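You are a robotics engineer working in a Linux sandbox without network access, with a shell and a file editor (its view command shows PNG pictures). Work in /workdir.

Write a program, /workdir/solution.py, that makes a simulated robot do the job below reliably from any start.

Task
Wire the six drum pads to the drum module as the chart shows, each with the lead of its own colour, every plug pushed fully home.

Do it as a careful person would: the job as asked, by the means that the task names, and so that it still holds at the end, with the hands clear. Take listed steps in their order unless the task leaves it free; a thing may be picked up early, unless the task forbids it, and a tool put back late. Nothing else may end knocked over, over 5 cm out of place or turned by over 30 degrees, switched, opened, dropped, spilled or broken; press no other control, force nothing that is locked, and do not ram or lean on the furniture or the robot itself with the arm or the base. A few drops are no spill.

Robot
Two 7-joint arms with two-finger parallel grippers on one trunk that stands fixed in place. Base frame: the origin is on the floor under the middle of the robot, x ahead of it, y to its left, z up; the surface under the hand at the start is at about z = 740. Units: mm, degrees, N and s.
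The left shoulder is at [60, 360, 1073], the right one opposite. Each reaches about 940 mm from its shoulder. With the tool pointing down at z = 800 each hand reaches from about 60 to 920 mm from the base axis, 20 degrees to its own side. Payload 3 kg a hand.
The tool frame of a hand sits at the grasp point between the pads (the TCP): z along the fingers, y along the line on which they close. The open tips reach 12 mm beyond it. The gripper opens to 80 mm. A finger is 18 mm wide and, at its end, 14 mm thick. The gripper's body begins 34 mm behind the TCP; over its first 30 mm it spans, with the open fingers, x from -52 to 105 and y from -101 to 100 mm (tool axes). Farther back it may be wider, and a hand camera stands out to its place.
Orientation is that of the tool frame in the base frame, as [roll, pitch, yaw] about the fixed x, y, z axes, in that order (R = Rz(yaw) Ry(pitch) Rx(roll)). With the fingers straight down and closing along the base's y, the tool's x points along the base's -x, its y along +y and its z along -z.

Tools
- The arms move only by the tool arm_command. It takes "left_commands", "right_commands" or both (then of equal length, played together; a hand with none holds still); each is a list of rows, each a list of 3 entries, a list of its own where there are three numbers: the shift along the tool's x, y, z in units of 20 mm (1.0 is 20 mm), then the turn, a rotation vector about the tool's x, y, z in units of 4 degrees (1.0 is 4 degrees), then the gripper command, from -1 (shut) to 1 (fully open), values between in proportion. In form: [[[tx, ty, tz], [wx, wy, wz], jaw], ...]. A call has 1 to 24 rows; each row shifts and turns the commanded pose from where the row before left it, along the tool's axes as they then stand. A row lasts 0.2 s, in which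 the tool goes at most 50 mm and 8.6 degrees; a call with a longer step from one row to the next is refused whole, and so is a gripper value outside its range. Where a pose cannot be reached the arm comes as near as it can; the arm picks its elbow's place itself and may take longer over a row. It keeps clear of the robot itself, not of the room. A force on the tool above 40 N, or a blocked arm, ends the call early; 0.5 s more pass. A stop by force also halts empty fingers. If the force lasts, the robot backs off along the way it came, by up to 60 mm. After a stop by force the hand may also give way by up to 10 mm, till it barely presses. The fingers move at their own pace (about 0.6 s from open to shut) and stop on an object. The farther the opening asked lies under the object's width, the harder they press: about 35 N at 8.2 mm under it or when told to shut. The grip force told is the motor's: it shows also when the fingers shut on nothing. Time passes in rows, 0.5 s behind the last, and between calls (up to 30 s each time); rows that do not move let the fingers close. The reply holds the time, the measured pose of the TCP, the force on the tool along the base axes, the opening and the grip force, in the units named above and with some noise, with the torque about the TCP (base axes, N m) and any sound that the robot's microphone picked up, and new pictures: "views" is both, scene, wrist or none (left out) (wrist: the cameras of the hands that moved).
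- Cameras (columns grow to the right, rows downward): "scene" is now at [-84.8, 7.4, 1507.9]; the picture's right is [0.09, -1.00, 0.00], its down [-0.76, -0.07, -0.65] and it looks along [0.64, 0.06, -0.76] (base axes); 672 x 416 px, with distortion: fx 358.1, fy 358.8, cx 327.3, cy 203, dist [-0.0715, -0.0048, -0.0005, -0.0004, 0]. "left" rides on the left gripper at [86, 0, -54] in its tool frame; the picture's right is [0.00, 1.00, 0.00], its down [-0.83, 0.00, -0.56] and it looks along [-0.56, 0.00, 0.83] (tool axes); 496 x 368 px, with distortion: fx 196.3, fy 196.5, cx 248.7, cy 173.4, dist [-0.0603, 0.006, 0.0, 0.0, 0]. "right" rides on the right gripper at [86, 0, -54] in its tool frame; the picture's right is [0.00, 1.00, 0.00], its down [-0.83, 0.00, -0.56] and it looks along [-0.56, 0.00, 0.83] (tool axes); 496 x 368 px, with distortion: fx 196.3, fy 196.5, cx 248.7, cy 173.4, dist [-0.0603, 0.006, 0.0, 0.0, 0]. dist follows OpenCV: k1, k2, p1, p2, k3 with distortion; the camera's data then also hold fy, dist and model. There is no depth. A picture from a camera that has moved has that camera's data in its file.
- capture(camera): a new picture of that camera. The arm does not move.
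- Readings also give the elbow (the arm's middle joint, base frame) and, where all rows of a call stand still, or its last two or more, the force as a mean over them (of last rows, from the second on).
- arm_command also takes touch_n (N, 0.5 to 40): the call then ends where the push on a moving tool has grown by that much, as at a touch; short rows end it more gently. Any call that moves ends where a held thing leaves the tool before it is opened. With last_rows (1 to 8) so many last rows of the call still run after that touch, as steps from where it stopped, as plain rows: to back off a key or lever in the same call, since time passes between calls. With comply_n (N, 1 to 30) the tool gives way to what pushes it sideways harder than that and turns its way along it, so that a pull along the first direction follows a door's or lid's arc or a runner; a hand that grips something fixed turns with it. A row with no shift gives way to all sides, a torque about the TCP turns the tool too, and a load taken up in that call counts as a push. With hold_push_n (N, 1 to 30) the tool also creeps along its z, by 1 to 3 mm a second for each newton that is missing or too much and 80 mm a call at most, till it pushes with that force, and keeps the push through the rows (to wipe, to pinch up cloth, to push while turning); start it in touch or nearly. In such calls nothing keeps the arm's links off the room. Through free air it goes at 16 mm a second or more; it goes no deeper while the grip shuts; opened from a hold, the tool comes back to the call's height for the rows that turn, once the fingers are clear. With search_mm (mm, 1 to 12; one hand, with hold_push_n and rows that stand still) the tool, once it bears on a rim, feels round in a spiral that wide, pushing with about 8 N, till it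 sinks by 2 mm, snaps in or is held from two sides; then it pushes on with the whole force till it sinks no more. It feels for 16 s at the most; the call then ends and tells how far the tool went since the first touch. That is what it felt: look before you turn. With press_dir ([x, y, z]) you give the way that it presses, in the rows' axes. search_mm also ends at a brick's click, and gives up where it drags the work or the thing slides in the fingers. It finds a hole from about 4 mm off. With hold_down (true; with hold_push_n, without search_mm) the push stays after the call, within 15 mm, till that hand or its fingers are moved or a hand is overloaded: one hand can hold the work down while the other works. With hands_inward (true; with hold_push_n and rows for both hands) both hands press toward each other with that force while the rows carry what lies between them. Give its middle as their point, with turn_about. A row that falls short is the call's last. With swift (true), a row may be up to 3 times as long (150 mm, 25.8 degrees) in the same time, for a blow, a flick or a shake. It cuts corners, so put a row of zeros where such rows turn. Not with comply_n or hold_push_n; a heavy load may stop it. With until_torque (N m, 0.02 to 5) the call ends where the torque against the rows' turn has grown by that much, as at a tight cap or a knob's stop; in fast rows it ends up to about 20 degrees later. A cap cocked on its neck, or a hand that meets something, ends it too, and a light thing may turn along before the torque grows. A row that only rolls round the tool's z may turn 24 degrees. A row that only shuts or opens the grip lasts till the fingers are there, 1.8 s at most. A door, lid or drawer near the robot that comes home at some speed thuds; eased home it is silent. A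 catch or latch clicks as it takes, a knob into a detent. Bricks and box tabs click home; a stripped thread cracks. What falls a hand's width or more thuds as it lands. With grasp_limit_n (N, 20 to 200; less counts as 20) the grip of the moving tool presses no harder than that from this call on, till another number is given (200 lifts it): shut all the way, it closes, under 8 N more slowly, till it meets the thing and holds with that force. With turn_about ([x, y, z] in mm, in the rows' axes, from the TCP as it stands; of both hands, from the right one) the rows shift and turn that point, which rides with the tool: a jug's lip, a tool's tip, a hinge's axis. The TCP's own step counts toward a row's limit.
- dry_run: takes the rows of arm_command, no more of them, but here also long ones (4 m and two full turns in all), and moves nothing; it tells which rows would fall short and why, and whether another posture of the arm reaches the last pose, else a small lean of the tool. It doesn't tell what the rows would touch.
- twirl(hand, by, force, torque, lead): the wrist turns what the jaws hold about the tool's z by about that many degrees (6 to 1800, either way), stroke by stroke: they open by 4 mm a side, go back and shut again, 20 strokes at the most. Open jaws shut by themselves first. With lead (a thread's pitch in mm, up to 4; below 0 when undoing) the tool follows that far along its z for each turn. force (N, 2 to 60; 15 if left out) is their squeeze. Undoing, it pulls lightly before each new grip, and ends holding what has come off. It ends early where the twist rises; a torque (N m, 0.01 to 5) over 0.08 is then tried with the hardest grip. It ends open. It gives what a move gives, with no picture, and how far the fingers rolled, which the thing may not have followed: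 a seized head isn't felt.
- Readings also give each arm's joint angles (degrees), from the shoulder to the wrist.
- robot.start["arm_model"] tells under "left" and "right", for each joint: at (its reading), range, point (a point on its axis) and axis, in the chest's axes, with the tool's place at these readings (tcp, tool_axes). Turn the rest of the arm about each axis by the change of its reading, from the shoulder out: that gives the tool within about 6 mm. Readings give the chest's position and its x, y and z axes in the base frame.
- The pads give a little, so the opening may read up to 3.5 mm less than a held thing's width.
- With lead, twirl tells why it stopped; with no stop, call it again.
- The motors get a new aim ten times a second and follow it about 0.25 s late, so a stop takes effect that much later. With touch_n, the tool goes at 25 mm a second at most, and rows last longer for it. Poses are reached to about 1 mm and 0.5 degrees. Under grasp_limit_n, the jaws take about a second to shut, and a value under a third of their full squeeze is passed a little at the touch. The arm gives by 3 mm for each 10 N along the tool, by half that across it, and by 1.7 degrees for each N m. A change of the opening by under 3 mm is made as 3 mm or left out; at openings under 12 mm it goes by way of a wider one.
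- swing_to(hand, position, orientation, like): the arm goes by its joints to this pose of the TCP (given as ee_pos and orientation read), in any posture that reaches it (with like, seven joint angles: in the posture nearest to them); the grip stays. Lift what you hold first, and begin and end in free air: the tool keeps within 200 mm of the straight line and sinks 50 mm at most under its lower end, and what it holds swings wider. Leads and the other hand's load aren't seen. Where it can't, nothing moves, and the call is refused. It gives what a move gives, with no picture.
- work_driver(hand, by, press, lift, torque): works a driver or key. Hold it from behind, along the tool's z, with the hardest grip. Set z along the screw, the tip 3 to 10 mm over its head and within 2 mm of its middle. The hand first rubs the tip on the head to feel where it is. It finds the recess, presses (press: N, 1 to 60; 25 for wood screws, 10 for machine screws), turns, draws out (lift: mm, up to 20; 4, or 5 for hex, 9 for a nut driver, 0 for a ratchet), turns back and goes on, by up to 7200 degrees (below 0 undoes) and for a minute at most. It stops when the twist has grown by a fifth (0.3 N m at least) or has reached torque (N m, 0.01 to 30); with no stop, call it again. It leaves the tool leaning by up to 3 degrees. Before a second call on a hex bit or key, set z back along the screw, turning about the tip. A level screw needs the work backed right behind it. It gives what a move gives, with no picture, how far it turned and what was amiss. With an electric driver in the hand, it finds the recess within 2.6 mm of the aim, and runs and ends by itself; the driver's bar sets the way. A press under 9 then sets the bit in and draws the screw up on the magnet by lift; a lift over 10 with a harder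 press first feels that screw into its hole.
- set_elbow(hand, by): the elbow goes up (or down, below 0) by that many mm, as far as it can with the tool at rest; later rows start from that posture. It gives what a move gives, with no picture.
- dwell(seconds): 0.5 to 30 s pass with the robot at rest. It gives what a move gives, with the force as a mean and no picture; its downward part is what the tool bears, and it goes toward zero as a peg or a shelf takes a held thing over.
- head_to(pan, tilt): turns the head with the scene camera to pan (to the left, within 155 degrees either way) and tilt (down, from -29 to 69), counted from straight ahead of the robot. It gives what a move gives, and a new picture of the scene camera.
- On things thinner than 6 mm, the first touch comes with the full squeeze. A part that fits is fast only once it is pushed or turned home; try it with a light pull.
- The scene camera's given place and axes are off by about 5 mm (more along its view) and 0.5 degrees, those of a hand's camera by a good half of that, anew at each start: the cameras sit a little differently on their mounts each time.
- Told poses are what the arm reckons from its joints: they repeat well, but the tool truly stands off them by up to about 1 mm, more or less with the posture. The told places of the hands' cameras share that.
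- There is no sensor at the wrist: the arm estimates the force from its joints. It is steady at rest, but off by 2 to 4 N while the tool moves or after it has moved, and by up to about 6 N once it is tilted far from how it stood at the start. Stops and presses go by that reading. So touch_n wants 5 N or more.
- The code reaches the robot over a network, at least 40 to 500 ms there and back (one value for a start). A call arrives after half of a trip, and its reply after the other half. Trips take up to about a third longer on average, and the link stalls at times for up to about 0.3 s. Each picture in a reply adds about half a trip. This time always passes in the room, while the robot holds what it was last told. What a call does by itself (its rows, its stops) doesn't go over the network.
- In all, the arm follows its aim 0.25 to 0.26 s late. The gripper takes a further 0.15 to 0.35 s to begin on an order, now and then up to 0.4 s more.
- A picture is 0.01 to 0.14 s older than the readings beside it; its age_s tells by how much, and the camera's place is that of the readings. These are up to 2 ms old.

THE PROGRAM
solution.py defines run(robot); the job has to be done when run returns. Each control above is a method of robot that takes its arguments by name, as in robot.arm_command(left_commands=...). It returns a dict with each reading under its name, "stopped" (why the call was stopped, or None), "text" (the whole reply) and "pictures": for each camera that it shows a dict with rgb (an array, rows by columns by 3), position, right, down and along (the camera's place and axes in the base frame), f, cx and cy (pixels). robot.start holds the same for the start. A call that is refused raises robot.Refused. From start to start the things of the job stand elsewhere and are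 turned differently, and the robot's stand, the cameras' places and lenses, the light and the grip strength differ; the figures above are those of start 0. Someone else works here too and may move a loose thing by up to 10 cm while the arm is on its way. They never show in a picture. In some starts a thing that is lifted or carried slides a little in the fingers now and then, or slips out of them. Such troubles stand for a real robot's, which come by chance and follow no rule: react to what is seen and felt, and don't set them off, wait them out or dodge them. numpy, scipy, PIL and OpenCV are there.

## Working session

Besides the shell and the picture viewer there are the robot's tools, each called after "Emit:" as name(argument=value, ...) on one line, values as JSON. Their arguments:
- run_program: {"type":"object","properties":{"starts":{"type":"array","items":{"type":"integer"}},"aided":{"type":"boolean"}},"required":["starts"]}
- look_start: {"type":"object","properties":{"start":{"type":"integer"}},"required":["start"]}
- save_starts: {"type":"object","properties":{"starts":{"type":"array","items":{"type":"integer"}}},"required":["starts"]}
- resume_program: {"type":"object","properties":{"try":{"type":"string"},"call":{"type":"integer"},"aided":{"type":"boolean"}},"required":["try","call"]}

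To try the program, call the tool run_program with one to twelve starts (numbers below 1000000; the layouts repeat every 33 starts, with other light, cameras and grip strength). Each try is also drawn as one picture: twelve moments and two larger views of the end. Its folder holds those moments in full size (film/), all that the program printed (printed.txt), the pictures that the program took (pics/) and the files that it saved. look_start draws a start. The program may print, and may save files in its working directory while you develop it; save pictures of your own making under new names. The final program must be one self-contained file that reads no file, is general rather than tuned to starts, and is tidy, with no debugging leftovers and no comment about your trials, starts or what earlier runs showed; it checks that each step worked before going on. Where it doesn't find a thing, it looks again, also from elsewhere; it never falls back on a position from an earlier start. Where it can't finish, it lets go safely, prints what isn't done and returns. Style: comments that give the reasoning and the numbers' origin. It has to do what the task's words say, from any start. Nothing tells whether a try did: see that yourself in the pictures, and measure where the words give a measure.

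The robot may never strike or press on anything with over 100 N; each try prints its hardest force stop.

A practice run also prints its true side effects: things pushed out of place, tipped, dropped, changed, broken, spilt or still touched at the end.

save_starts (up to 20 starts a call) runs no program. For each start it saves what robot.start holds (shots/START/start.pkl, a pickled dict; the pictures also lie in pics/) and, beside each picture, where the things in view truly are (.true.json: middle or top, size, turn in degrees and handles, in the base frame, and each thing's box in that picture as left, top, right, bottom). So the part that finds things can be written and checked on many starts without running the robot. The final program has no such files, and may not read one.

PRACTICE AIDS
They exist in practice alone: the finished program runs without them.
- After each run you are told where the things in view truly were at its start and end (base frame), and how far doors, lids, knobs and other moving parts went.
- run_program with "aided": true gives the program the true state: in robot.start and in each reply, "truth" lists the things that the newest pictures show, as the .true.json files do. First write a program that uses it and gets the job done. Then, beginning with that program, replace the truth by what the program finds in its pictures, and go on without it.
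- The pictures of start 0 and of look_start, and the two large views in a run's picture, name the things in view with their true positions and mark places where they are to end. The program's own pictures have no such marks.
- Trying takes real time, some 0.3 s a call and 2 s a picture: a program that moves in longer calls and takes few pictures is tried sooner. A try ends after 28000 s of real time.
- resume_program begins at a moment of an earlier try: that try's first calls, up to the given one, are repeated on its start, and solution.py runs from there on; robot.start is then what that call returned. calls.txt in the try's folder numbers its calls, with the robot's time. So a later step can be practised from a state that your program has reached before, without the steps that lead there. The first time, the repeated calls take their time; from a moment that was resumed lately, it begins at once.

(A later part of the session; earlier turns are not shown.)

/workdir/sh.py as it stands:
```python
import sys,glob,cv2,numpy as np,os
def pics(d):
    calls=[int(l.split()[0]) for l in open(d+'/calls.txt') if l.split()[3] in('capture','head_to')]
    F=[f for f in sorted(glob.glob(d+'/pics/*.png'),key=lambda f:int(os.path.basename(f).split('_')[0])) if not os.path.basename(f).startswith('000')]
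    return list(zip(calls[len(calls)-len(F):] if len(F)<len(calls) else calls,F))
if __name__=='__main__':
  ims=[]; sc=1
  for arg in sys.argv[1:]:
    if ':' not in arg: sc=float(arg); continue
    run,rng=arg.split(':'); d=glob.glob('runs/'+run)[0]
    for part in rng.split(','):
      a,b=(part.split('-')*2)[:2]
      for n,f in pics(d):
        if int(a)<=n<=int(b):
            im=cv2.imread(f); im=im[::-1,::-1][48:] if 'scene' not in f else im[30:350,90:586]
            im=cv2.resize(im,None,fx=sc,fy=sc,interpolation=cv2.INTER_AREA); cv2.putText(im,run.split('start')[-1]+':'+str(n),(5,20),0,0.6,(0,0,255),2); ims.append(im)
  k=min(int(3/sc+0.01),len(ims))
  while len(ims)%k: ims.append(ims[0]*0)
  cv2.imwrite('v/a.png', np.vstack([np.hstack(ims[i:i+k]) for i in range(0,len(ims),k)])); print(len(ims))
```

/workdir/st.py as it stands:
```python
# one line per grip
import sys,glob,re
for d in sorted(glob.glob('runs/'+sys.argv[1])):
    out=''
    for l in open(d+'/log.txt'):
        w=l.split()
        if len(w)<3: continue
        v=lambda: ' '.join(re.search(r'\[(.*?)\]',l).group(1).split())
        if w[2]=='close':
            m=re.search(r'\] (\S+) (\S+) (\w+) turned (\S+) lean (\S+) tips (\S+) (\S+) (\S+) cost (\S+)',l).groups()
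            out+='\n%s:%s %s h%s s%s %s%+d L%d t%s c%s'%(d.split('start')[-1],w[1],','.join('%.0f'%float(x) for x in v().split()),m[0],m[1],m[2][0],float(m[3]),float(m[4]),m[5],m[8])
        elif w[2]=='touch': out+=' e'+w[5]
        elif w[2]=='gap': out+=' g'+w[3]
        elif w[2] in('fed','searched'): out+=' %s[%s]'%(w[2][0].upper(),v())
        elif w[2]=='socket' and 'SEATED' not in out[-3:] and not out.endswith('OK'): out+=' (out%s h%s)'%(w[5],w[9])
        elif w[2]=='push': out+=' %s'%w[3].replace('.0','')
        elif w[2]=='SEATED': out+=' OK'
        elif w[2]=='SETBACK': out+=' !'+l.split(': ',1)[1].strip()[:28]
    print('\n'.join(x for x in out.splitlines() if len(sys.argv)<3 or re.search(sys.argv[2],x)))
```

View /workdir/v/a.png

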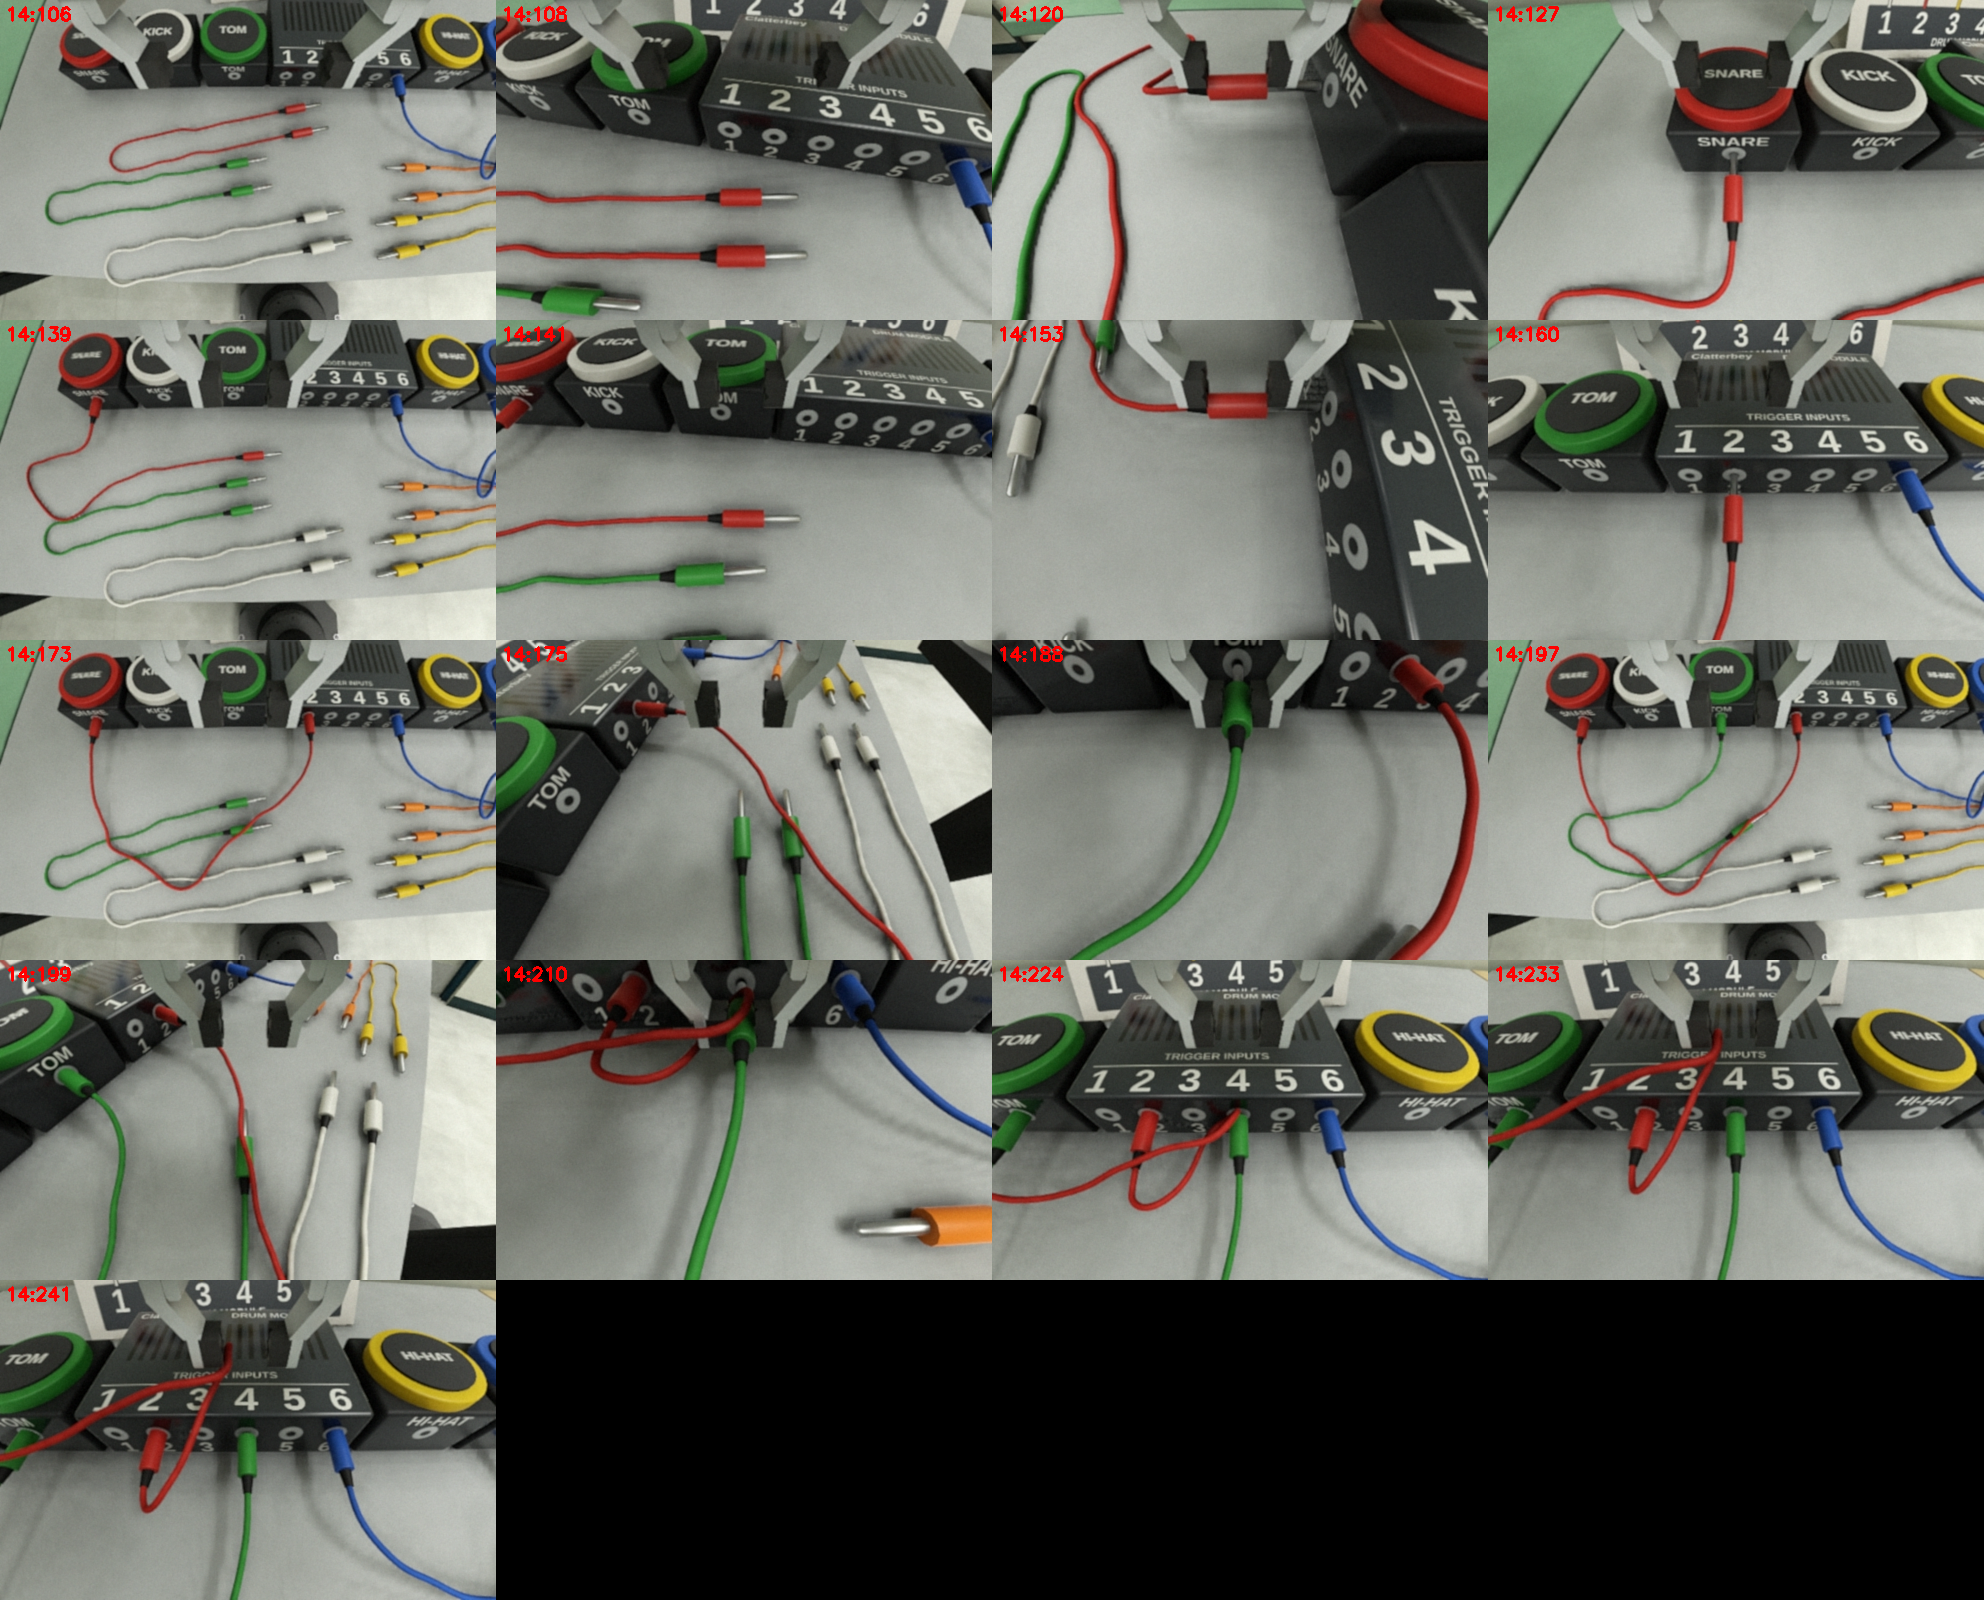

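```bash
cd /workdir && python sh.py '019_start2:205-243' '019_start10:165-236' 0.75; python st.py '019_start10' | cut -c1-200 | sed -n 1,16p
```

```text
20

10:c38 23,-173 h89 s0.82 e-90 L23 t6.9 c7.4 e0.1 g30.7 F[7.9 -0.3 -0.7] (out21.7 h-3.0) 0 2 OK
10:c69 61,-166 h84 s0.86 e-90 L0 t10.7 c3.5 e0.2 g30.7 F[9.9 -0.4 -0.] (out19.1 h0.6) 0 2 -2 OK
10:c106 38,35 h-88 s0.88 e+90 L0 t10.7 c3.5 e-0.9 g30.7 F[8. -0.4 -1.2] (out21.7 h3.0) 0 2 OK
10:c138 99,266 h-76 s0.9 e+90 L0 t10.7 c3.6 e-1.2 g30.7 F[9.8 -0.4 -1.1] (out21.0 h-1.8) 0 2 OK
10:c172 124,70 h-77 s0.69 e+90 L0 t10.7 c5.6 e1.4 g20.1 !the fingers closed to 20 mm,
10:c182 134,74 h-78 s0.73 e+90 L0 t10.7 c9.5 e1.6 g20.1 !the fingers closed to 20 mm,
10:c194 136,77 h-79 s0.69 e+90 L0 t10.7 c13.3 e1.3 g20.1 !the fingers closed to 20 mm,
10:c206 142,81 h-82 s0.7 e+90 L0 t10.7 c17.2 e-0.1 g30.7 F[-1.6 -0.4 -0.1] F[-1.5 0. 3.6] F[-1.3 0.2 -4.2] F[8.7 3.9 -1.3] (out-0.0 h0.0) !the plug did not stay in its
10:c238 59,125 h-18 s0.72 s+0 L8 t0.6 c1.4 e-1.6 g13.2 F[14. -0.1 0.2] -0 -2 OK
10:c263 165,58 h-78 s0.85 s+0 L0 t0.6 c0.2 e-1.5 g12.9 F[14.1 0.1 0.2] -0 2 OK
10:c287 133,-130 h106 s0.76 e-90 L0 t10.7 c3.8 e0.1 g30.7 F[7.5 -0.1 -0.3] (out25.9 h-6.0) 0 2 -2 4 -4 6 -6 !the plug did not snap home (out32.4 h-6.0) !the fingers closed to 23 mm, (out32.3 h-6.0) !t
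10:c378 164,-142 h102 s0.82 s+0 L0 t0.6 c0.3 e-0.5 g12.9 F[14. -0.1 -0.2] -0 OK
10:c399 214,-42 h91 s0.83 s+0 L0 t0.6 c0.3 e-0.4 g13.2 F[14. -0.2 -0.7] -0 2 OK
10:c422 255,-49 h94 s0.82 s+0 L0 t0.6 c0.3 e-0.6 g12.9 F[13.6 -0.2 -1.2] -0 OK
10:c446 274,57 h-90 s1.29 e+90 L0 t10.7 c5.9 e-0.9 g30.7 F[8.2 -0.3 0.] (out22.0 h3.6) 0 2 OK
```

View /workdir/v/a.png

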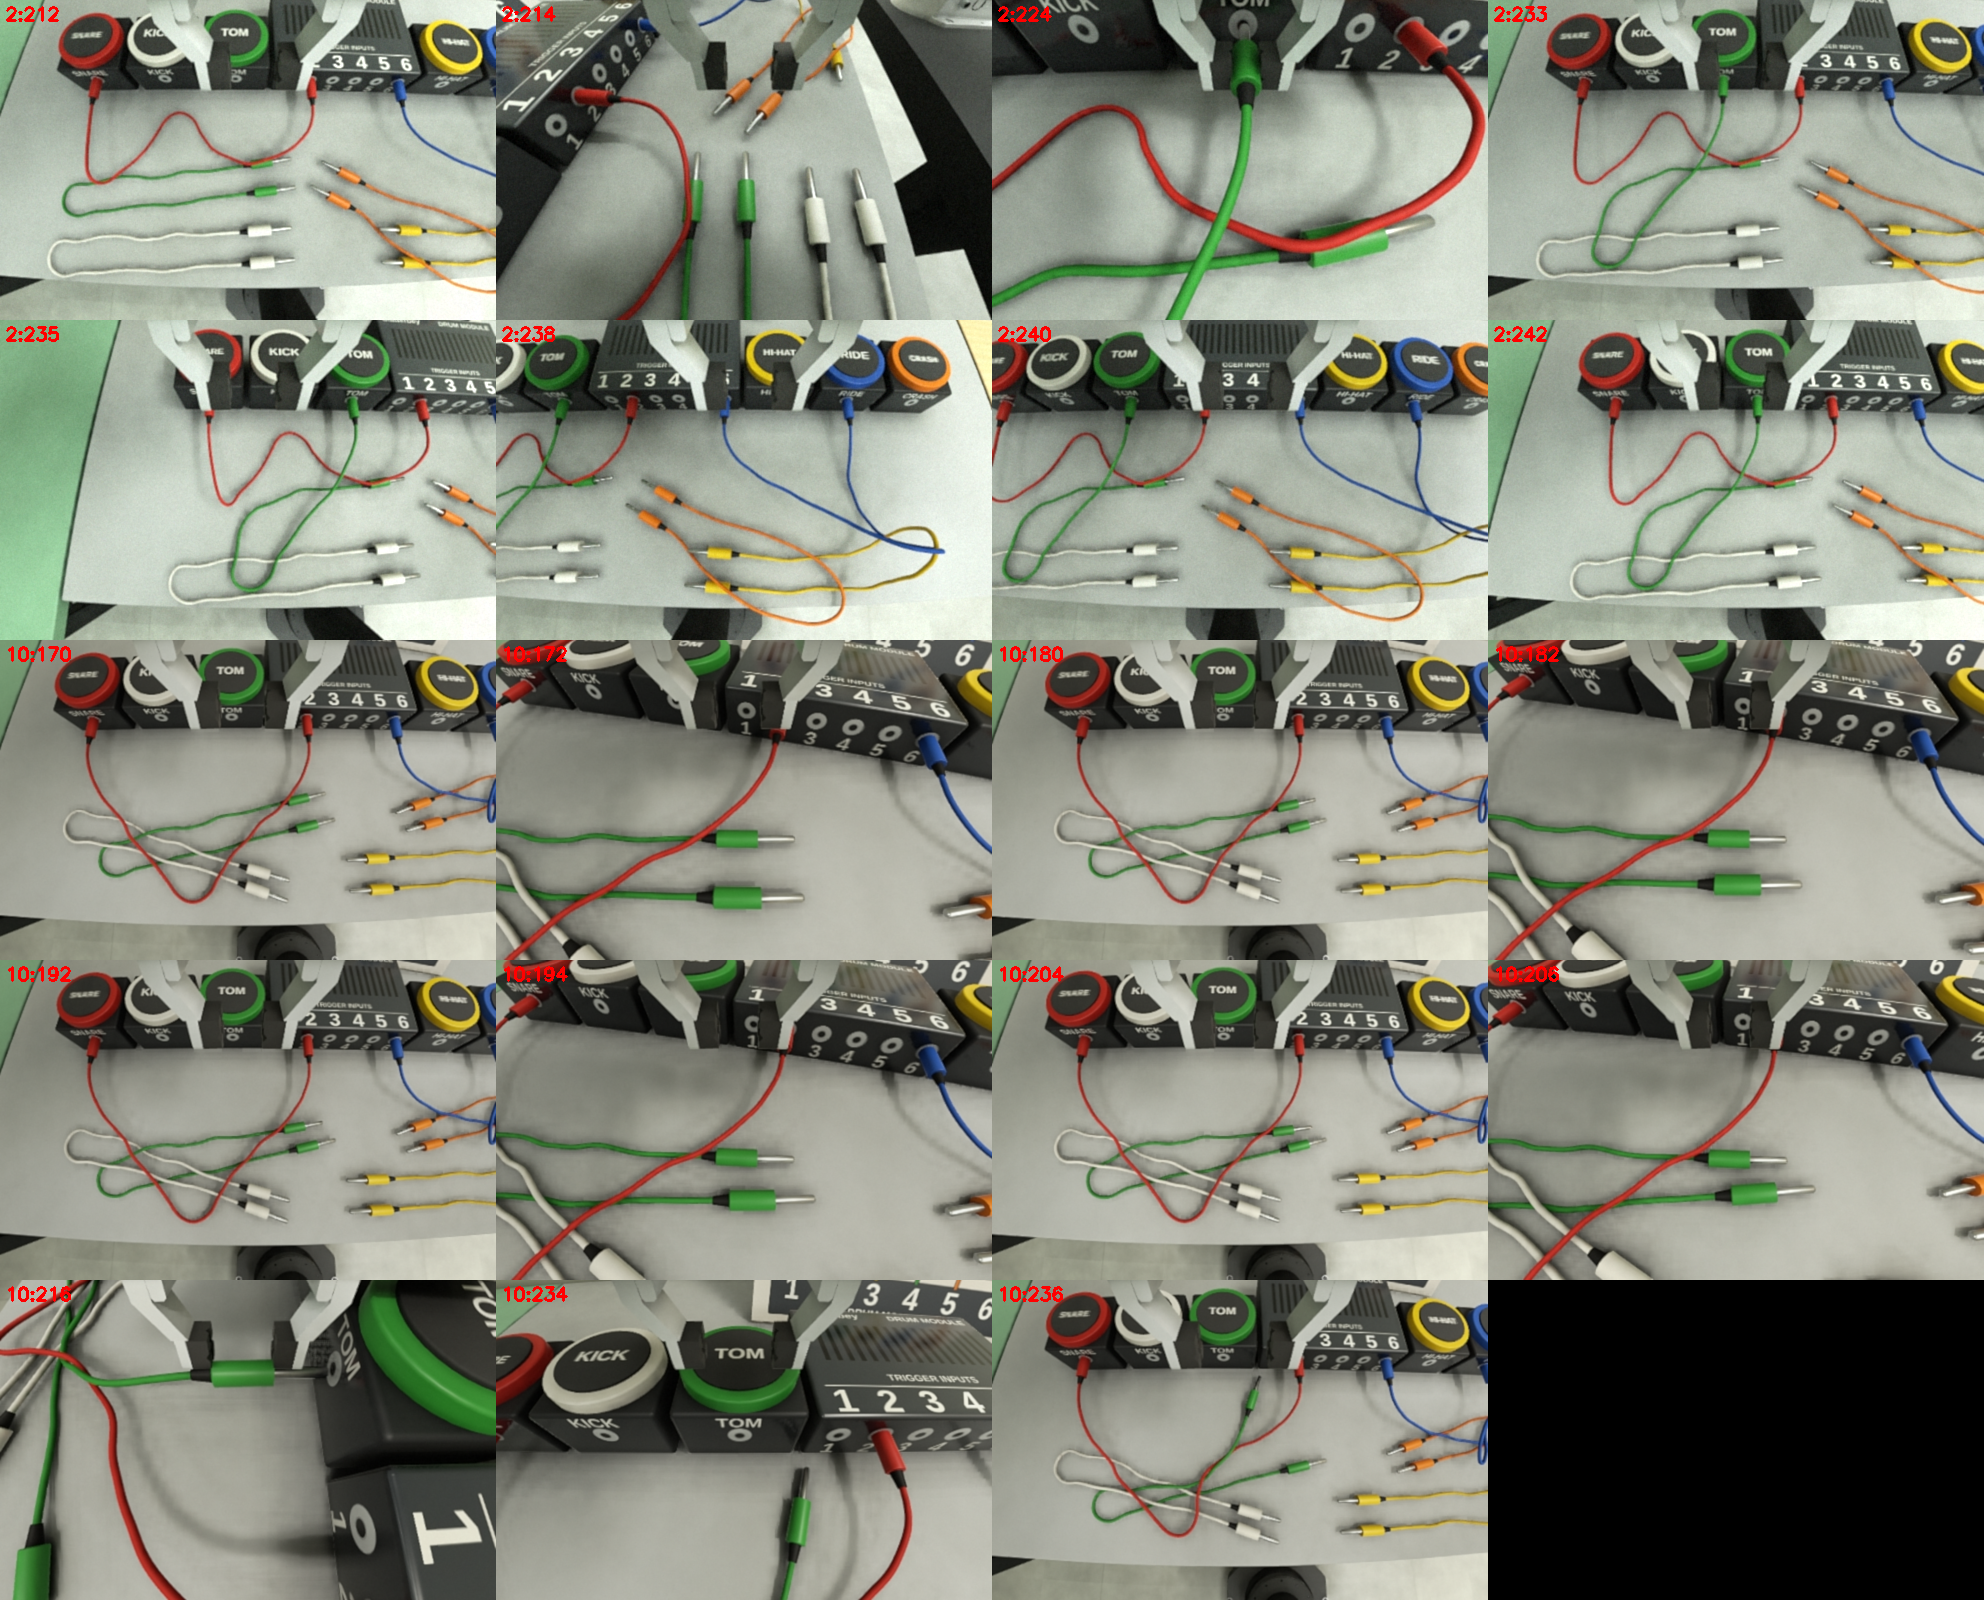

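```bash
cd /workdir && python sh.py '019_start10:285-330' '019_start16:215-262' '019_start11:258-275' 0.75; sed -n '/c287 close/,/c336/p' runs/019_start10/log.txt | cut -c1-130;  sed -n '/c22[0-9] close/,/c259/p' runs/019_start16/log.txt | cut -c1-150
```

```text
16
  497 c287 close [ 132.6 -129.5] 106 0.76 ends turned -90.0 lean 0.0 tips 10.7 0.0 0.0 cost 3.8
  505 c291 touch True early 0.1 [0.7 0.5 0.7]
  507 c293 gap 30.7
  515 c298 ready [ 2.4 -0.3 -0.3] [17.0, 36.9, -16.5, 112.5, 18.5, 33.3, 78.2] 
  518 c299 fed [ 7.5 -0.1 -0.3] [-0.1 -0.4  0.1]
  527 c305 socket -390.0 out 25.9 side 4.4 heading -6.0 score 0.88
  532 c308 regrip 12.9 [0.2 0.1 1.3]
  536 c310   push 0.0 [44.3  0.3 38.8] [-18.    0.6   2.2] 12.9  
  538 c311   push 2.0 [43.9  0.3 39.1] [-19.8  -0.1   1. ] 12.9  
  541 c312   push -2.0 [44.1  0.1 37.4] [-20.3  -0.1   5.3] 12.9  
  544 c313   push 4.0 [43.1  0.1 39.3] [-17.9   0.8  -1.5] 12.9  
  548 c314   push -4.0 [43.8  0.4 36.9] [-20.    0.7   3.7] 12.9  
  552 c315   push 6.0 [42.   0.2 41.7] [-17.5  -0.4  -0.5] 12.9  
  557 c316   push -6.0 [42.7  0.3 37.3] [-23.1   0.1  10.2] 12.9  
  561 c319 SETBACK orange -390.0: the plug did not snap home
  562 c321 socket -390.0 out 32.4 side 4.3 heading -6.0 score 0.78
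  568 c325 regrip 0.0 [1.5 0.2 0.3]
  572 c328 SETBACK orange -390.0: the fingers closed to 23 mm, which is not the barrel
  574 c330 socket -390.0 out 32.3 side 5.1 heading -6.0 score 0.77
  579 c333 regrip 0.0 [ 1.1  0.5 -0.1]
  583 c336 SETBACK orange -390.0: the fingers closed to 23 mm, which is not the barrel
```

View /workdir/v/a.png

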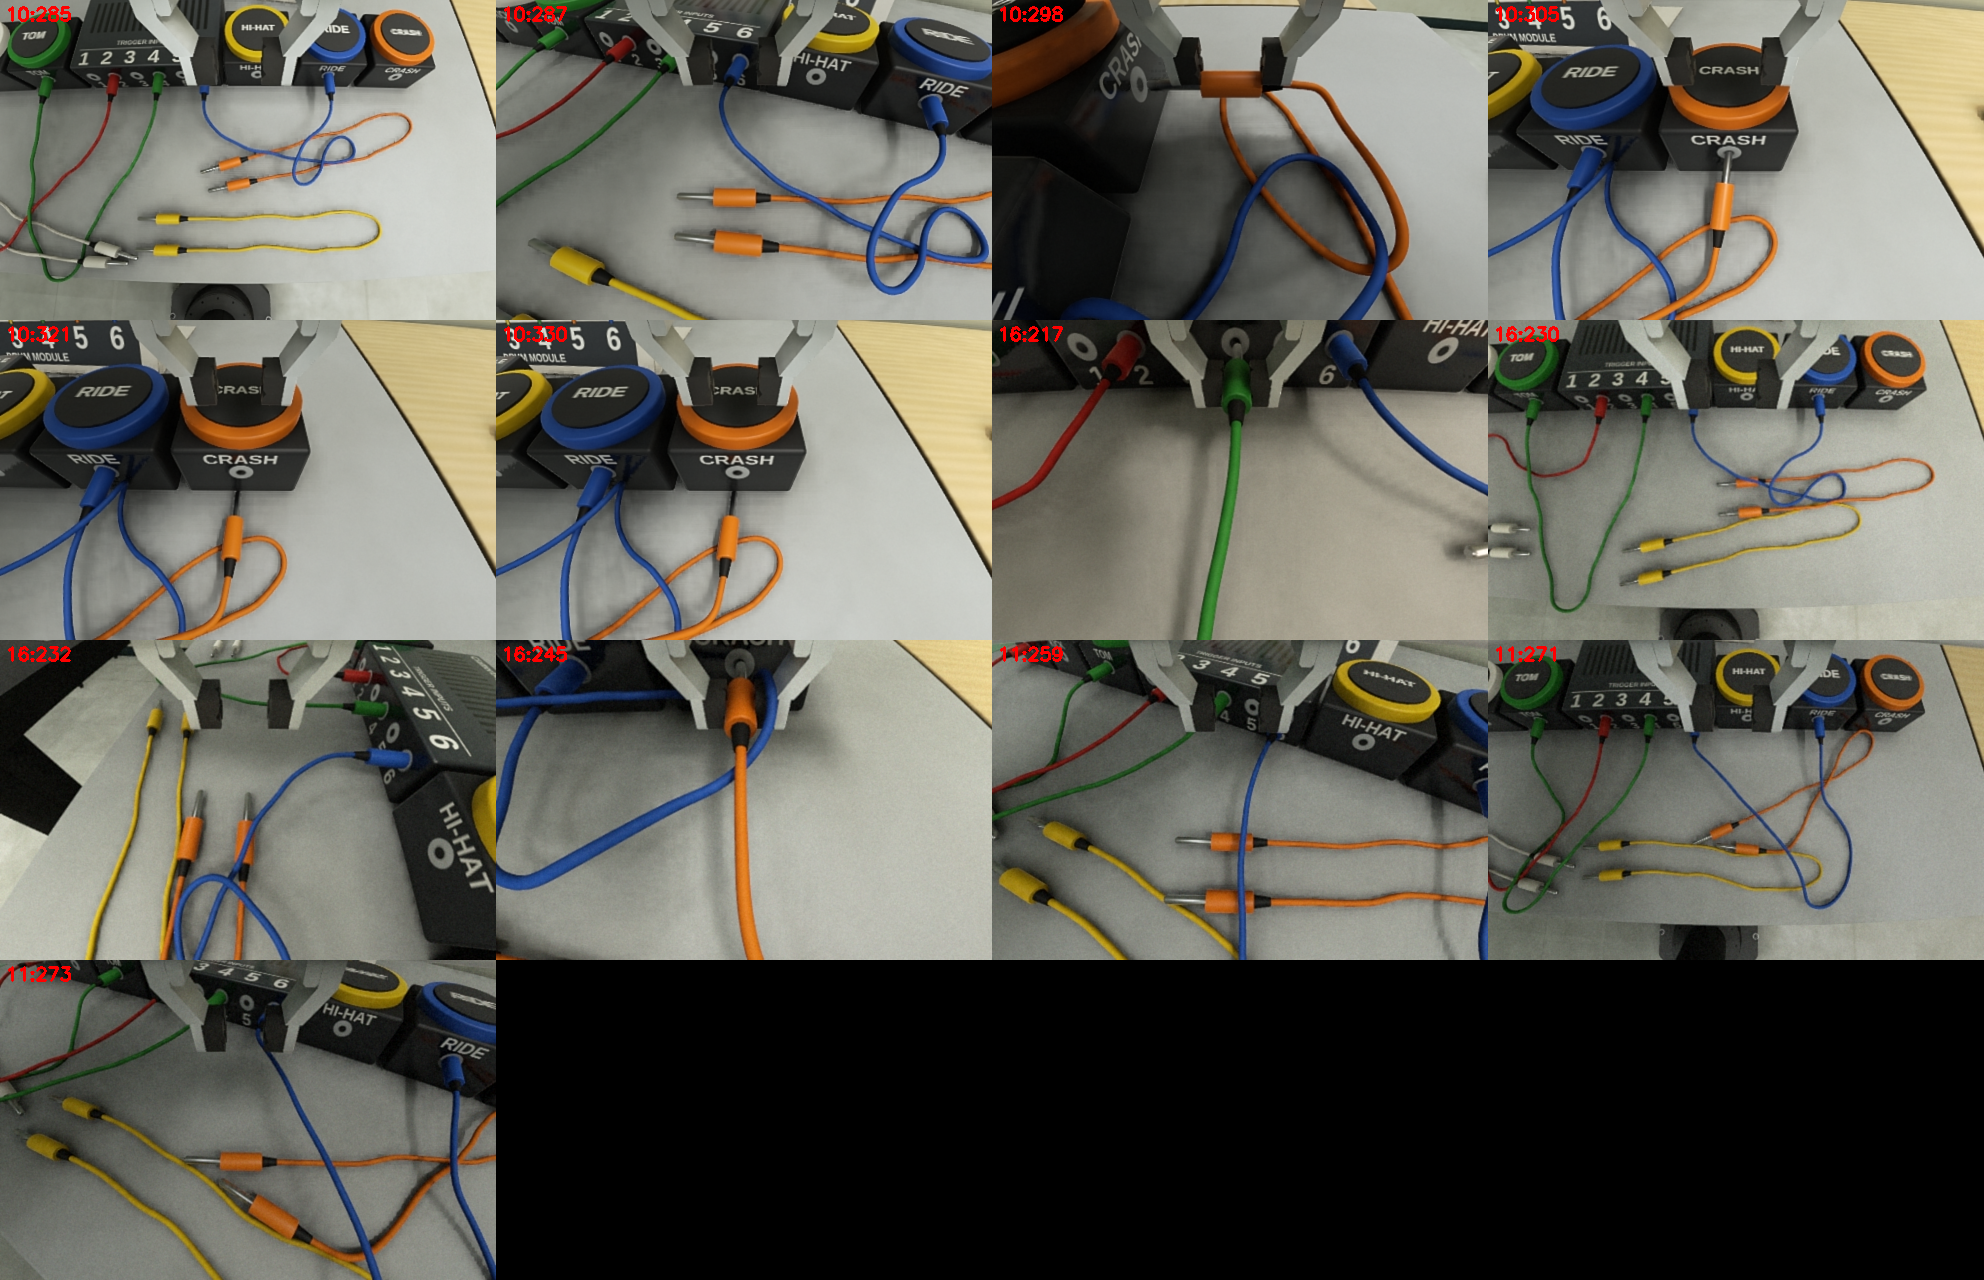

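```bash
cd /workdir && python st.py '019_*' '!' | grep -v '^1[04]:' | cut -c1-150;  python sh.py '019_start6:34-48,245-303' '019_start17:244-292,375-390' 0.75
```

```text
11:c259 132,-99 h116 s0.63 e-90 L0 t10.7 c3.7 e-0.2 g30.7 !stopped in row 17 (right han
11:c435 251,169 h-101 s1.26 e+90 L0 t10.7 c3.3 e-3.1 g30.7 F[-1.9 -0.2 -1.1] F[-2.4 -0.2 3.9] F[9. 0.7 -3.8] (out19.1 h-0.3) 0 2 -2 0 -4 2 -6 -4 OK 0 
16:c232 126,-169 h97 s0.41 s+0 L0 t0.6 c1.5 e-0.7 g12.9 F[13.2 1.3 -0.2] -0 2 -2 4 -4 6 -6 !the plug did not snap home !stopped in row 2 (right hand !
16:c401 252,-50 h99 s0.82 s+0 L0 t0.6 c0.3 e-0.4 g13.3 F[13.7 1. -0.4] -0 OK 0 OK 0 2 -2 4 -4 6 -6 !the plug did not snap home (out0.9 h-0.0) 0 2 -2 4
17:c247 118,149 h-101 s0.68 e+90 L0 t10.7 c6.1 e0.7 g31.1 !stopped in row 5 (left hand)
17:c260 124,140 h-99 s0.82 e+90 L0 t10.7 c9.4 e0.6 g31.1 !stopped in row 2 (left hand)
17:c271 121,135 h-96 s0.86 e+90 L0 t10.7 c13.4 e0.4 g31.1 !stopped in row 5 (left hand)
17:c380 275,50 h-90 s0.68 e+90 L0 t10.7 c3.2 e-1.6 g30.8 !stopped in row 12 (left hand
17:c416 192,103 h-92 s0.57 s+0 L0 t0.6 c0.3 e-1.8 g13.3 F[13.5 0.2 -0.1] -0 2 OK 0 2 -2 4 -4 6 -6 !the plug did not snap home (out1.0 h0.0) 0 2 -2 0 -
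18:c343 260,121 h-79 s0.75 s+0 L0 t0.6 c0.2 e-1.8 g13.3 F[14.3 0.1 -0.3] -0 OK 0 2 -2 4 -4 6 -6 !the plug did not snap home (out0.0 h-0.0) 0 2 -2 0 !t
2:c73 102,-173 h71 s0.87 e-90 L0 t10.7 c3.6 e-0.8 g31.0 F[8.7 -0.4 -0.7] (out0.0 h-0.1) !the plug did not stay in its
2:c153 75,186 h-88 s0.89 e+90 L0 t10.7 c3.7 e-1.4 g31.0 F[10.1 0.2 -0.6] (out26.8 h-6.0) 0 2 -2 4 -4 6 4 8 2 0 !the plug did not snap home (out24.9 h0
2:c214 168,124 h-83 s0.87 s+0 L0 t0.6 c1.5 e-2.1 g13.2 F[14.7 0.2 0.1] -0 2 OK !no loose green plug is in si !no loose green plug is in si !no loose g
2:c446 276,-47 h95 s0.79 e-90 L0 t10.7 c3.7 e-0.9 g30.7 F[-2.2 -0.5 -0.] F[-2.6 -0.4 4.1] F[-2.5 1.2 -4.] F[-2.5 3.9 -0.8] F[8.9 -3.5 -0.3] (out20.1 h
3:c285 247,-74 h76 s0.83 s+0 L0 t0.6 c0.2 e-0.7 g12.9 F[14.5 0. -0.2] -0 OK !the white plug is no longer 
4:c366 278,11 h65 s0.79 e-90 L0 t10.7 c4.8 e-0.1 g31.0 F[8.7 -0. -0.2] (out20.1 h0.5) 0 2 OK 0 2 -2 4 -4 6 -6 -4 -8 !the plug did not snap home (out1.
6:c36 29,132 h-102 s0.86 e+90 L23 t6.9 c7.7 e-0.9 g30.7 !stopped in row 5 (left hand)
6:c252 140,-125 h76 s0.64 e-90 L0 t10.7 c3.9 e0.8 g31.0 !stopped in row 13 (right han
6:c266 180,-189 h78 s0.64 e-90 L0 t10.7 c10.3 e1.7 g20.4 !the fingers closed to 20 mm,
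6:c278 182,-191 h80 s0.75 e-90 L0 t10.7 c13.6 e1.7 g30.7 !stopped in row 2 (right hand
6:c289 181,-188 h80 s0.75 e-90 L0 t10.7 c17.2 e1.8 g30.7 !stopped in row 2 (right hand e-0.9 g3.1
6:c318 213,-278 h76 s0.39 e-90 L0 t10.7 c4.9 e-0.5 g30.7 F[6.8 -0.5 -0.9] (out-0.0 h0.0) !the plug did not stay in its
6:c342 46,-374 h28 s0.67 s+0 L23 t4.8 c17.4 e0.3 g13.0 F[-2.1 0.5 -0.2] F[-1.9 -0.3 3.9] F[-1.7 -0.3 -4.2] F[-1.6 4. 0.1] F[-1.3 -4.1 0.2] F[-1.1 -0.7
6:c548 252,-283 h-125 s0.82 e+90 L0 t10.7 c3.9 e4.1 g18.2 !the fingers closed to 18 mm,
6:c561 250,-287 h-125 s0.35 e+90 L8 t9.4 c9.3 e4.7 g19.7 !the fingers closed to 20 mm,
6:c573 260,-279 h-132 s0.38 e+90 L8 t9.4 c13.4 e2.2 g19.7 !the fingers closed to 20 mm,
6:c585 258,-284 h-129 s0.38 e+90 L8 t9.4 c17.4 e-0.4 g30.7 !stopped in row 19 (right han
6:c598 191,-410 h-95 s0.8 s+0 L0 t0.6 c0.3 e-0.9 g13.2 F[13.5 0.4 -0.7] -0 2 OK 0 2 -2 4 -4 6 -6 !the plug did not snap home (out1.1 h0.0) 0 2 -2 4 -4
8:c206 167,141 h-74 s0.91 e+90 L0 t10.7 c3.6 e0.7 g30.8 F[-1.8 -0.8 0.2] F[3.8 0.4 3.8] !the plug slipped at the sock (out0.0 h0.0) !the plug did not 
8:c372 257,117 h-94 s0.67 s+0 L0 t0.6 c0.3 e-1.9 g13.1 F[14.3 0.1 -0.3] -0 2 OK 0 2 -2 4 -4 6 -6 !the plug did not snap home (out1.1 h-0.0) 0 2 -2 4 -
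9:c343 251,199 h-116 s0.6 s+0 L0 t0.6 c0.3 e-1.1 g13.2 F[14.1 -0.6 -0.5] -0 2 OK 0 2 -2 4 -4 -2 -6 0 !the plug did not snap home (out1.0 h-0.0) 0 2 -2
24
```

View /workdir/v/a.png

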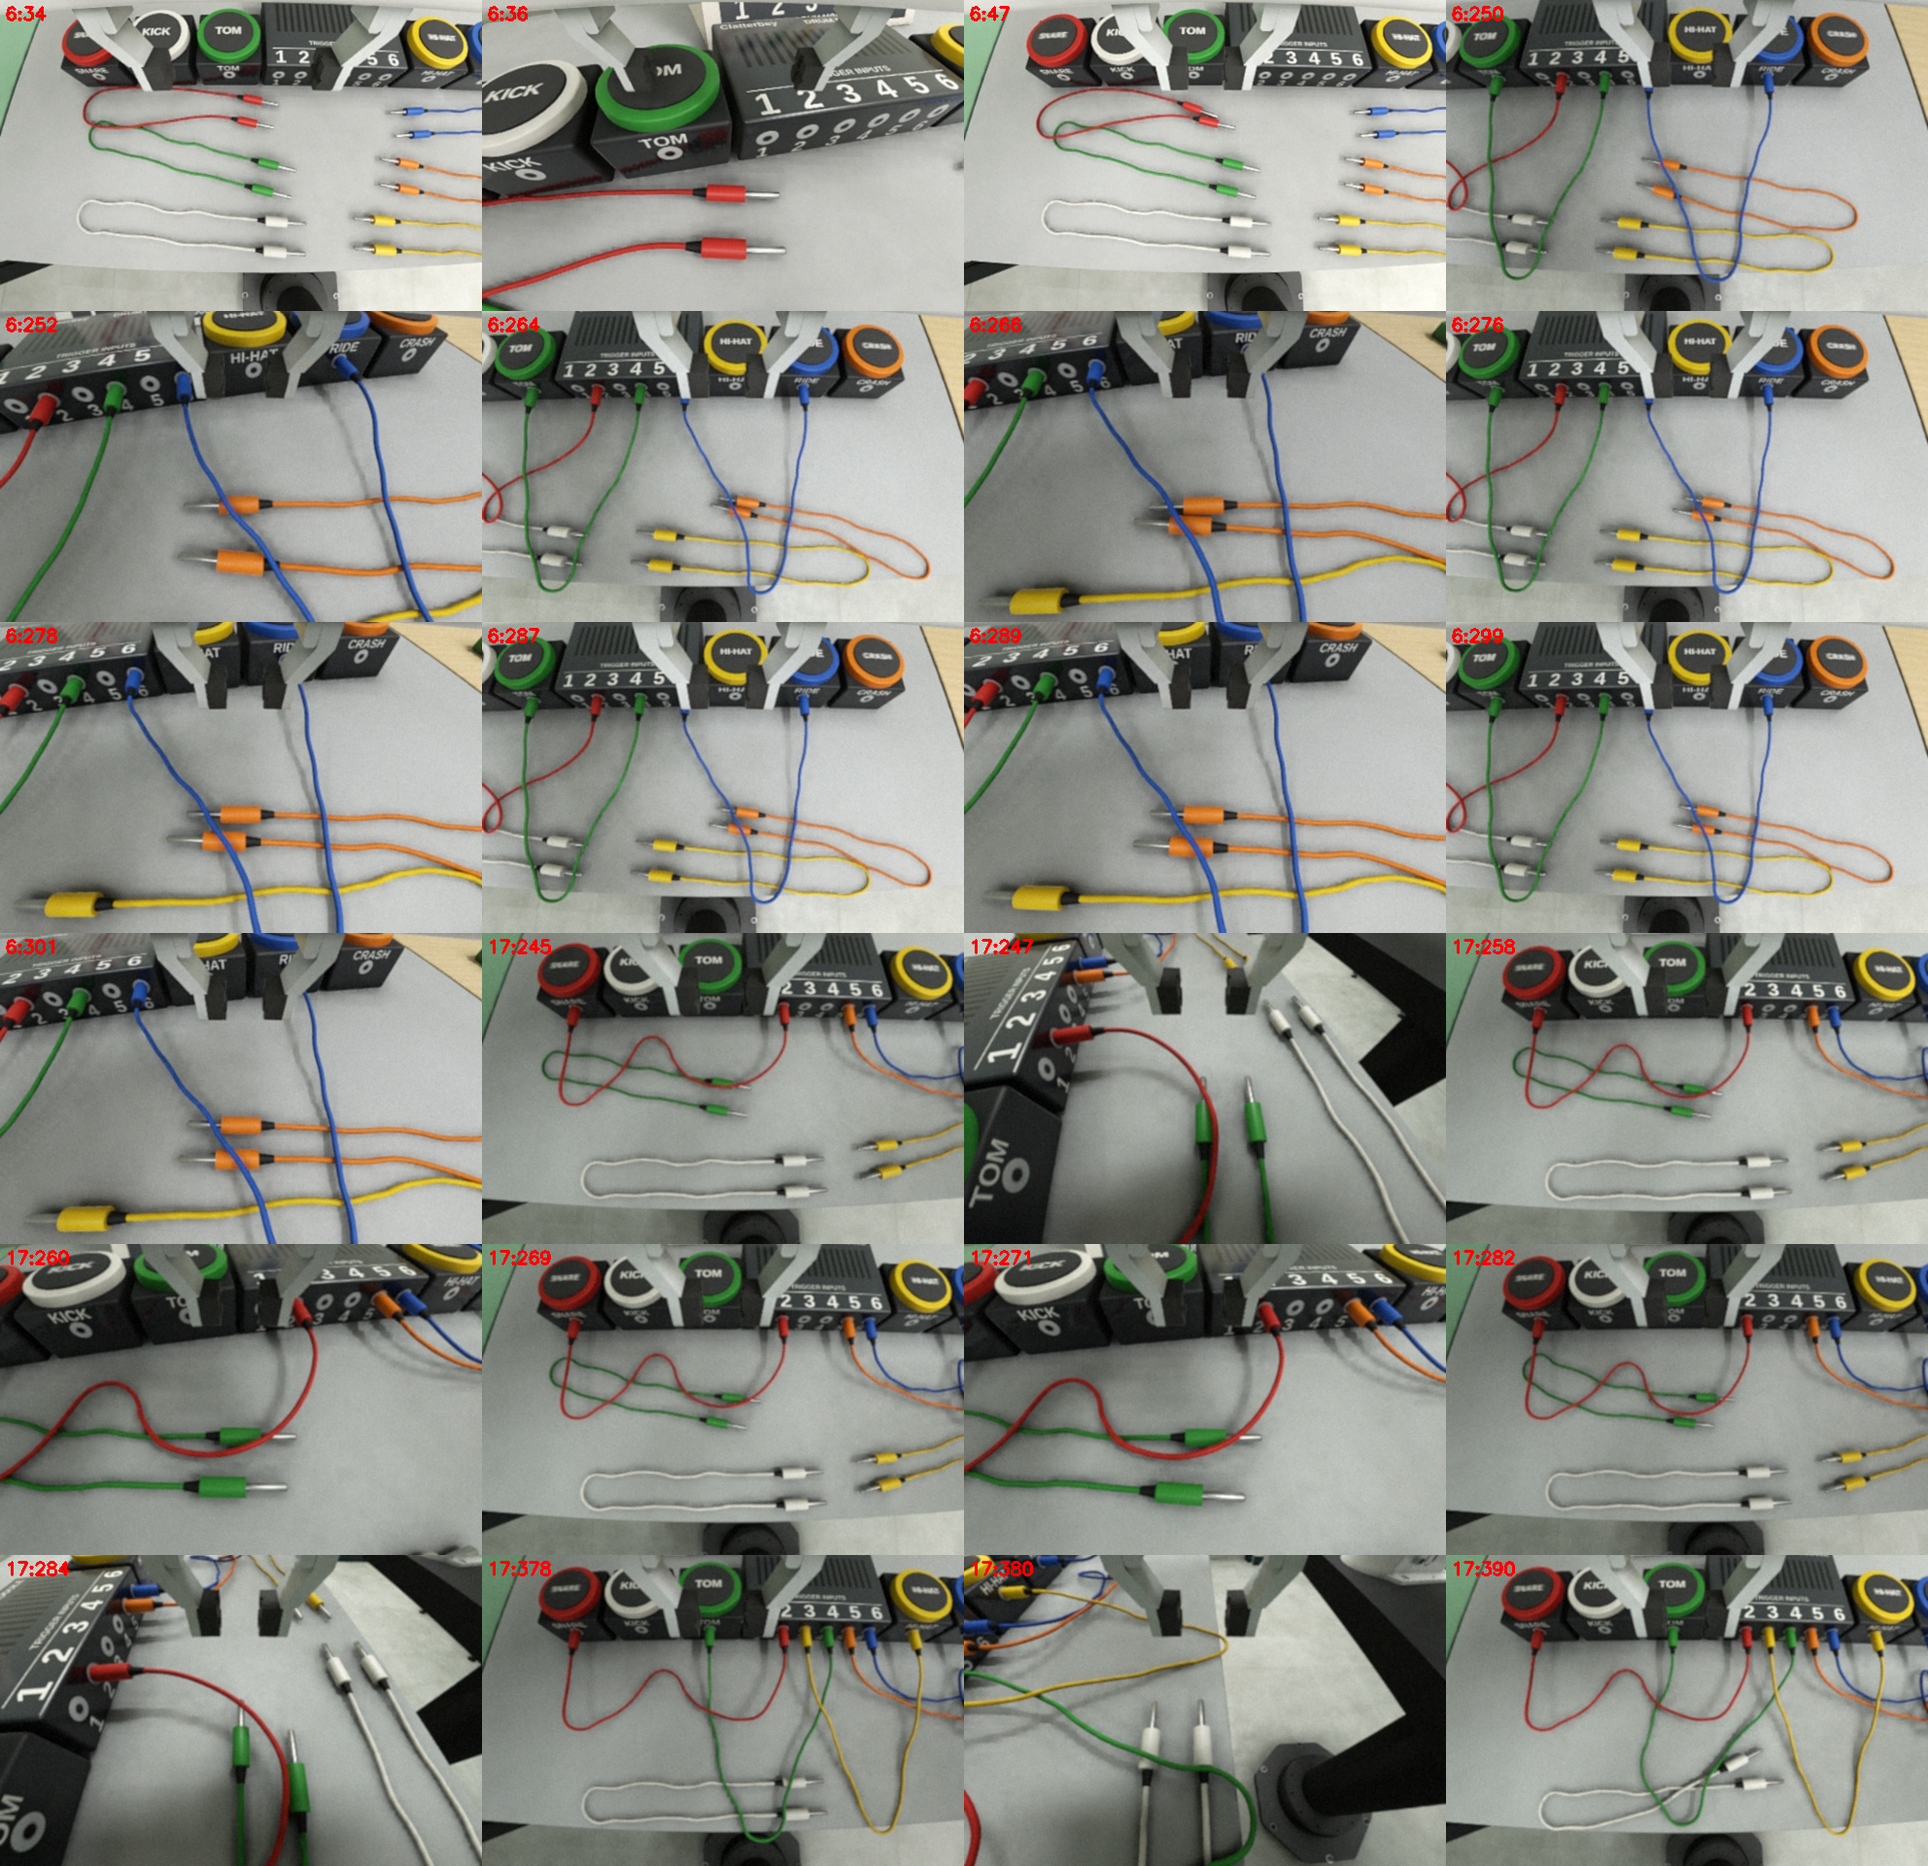

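```bash
cd /workdir && python sh.py '019_start2:70-97,150-195' 0.75; awk '$1>=84 && $1<=90' runs/019_start2/calls.log | cut -c1-200;  awk '$1>=165 && $1<=171' runs/019_start2/calls.log | cut -c1-200
```

```text
12
84 capture {'camera': 'right'}
85 arm_command {'touch_n': 12} right 14 [535.8, -109.3, 791.6] [-179.6, -14.0, 89.8] [-3.8, -1.7, -2.3] 31.0 [12.7, 27.6, 14.1, 131.5, 22.1, 17.2, 94.3] 155.0 stopped in row 14 (right hand): the force
86 arm_command {} right 1 [535.8, -109.2, 791.6] [-179.6, -14.0, 89.6] [-2.4, -2.8, -2.3] 31.0 [12.9, 27.6, 14.0, 131.5, 22.0, 17.1, 94.5] 156.0 None None
87 arm_command {} right 1 [535.5, -109.4, 793.0] [-179.9, -14.0, 89.6] [-5.3, -0.8, 3.0] 34.3 [13.0, 27.4, 14.0, 131.7, 22.1, 16.9, 94.6] 158.2 None None
88 arm_command {} right 5 [535.8, -108.6, 826.0] [-179.9, -13.9, 90.1] [-0.6, 1.0, -0.6] 34.8 [13.4, 22.4, 13.5, 132.7, 21.5, 20.9, 95.6] 160.0 None None
89 arm_command {} right 1 [535.9, -109.1, 844.8] [-179.9, -13.9, 90.1] [-1.9, -0.8, 0.7] 34.8 [13.5, 19.6, 13.2, 133.1, 21.3, 23.2, 96.3] 160.9 None None
90 arm_command {} right 14 [575.8, -104.8, 855.3] [179.8, 0.1, 179.9] [1.8, 1.1, -0.5] 34.8 [10.1, 24.2, 16.0, 121.8, -11.1, 35.1, 34.0] 164.5 None None
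165 capture {'camera': 'left'}
166 arm_command {'touch_n': 12} left 14 [536.0, 42.5, 792.3] [179.7, -13.9, -89.6] [-1.4, 1.2, 0.5] 30.7 [28.7, 30.3, 5.1, 124.9, 28.3, 19.7, 97.0] 303.3 stopped in row 14 (left hand): the force on th
167 arm_command {} left 1 [535.9, 42.6, 792.4] [179.6, -13.9, -89.6] [0.4, 1.1, -1.2] 30.7 [28.7, 30.3, 5.0, 124.8, 28.3, 19.9, 97.0] 304.3 None None
168 arm_command {} left 1 [536.1, 42.1, 794.9] [-179.7, -13.8, -90.3] [-2.4, 0.6, 3.8] 34.6 [28.9, 29.9, 5.0, 125.2, 28.0, 19.3, 96.8] 305.6 None None
169 arm_command {} left 5 [535.7, 42.6, 825.8] [-180.0, -13.8, -90.2] [-0.7, 0.6, -1.1] 34.8 [29.9, 25.5, 3.6, 126.3, 26.6, 22.8, 98.7] 307.4 None None
170 arm_command {} left 1 [535.8, 42.9, 845.3] [-179.9, -13.8, -90.2] [2.0, 0.3, 1.9] 34.8 [30.4, 22.8, 2.7, 126.8, 25.5, 25.0, 100.0] 308.4 None None
171 arm_command {} left 14 [574.9, 38.0, 856.2] [-180.0, 0.0, 180.0] [0.3, 0.3, 2.4] 34.8 [24.7, 27.6, 7.4, 114.7, -5.6, 38.0, 35.8] 311.9 None None
```

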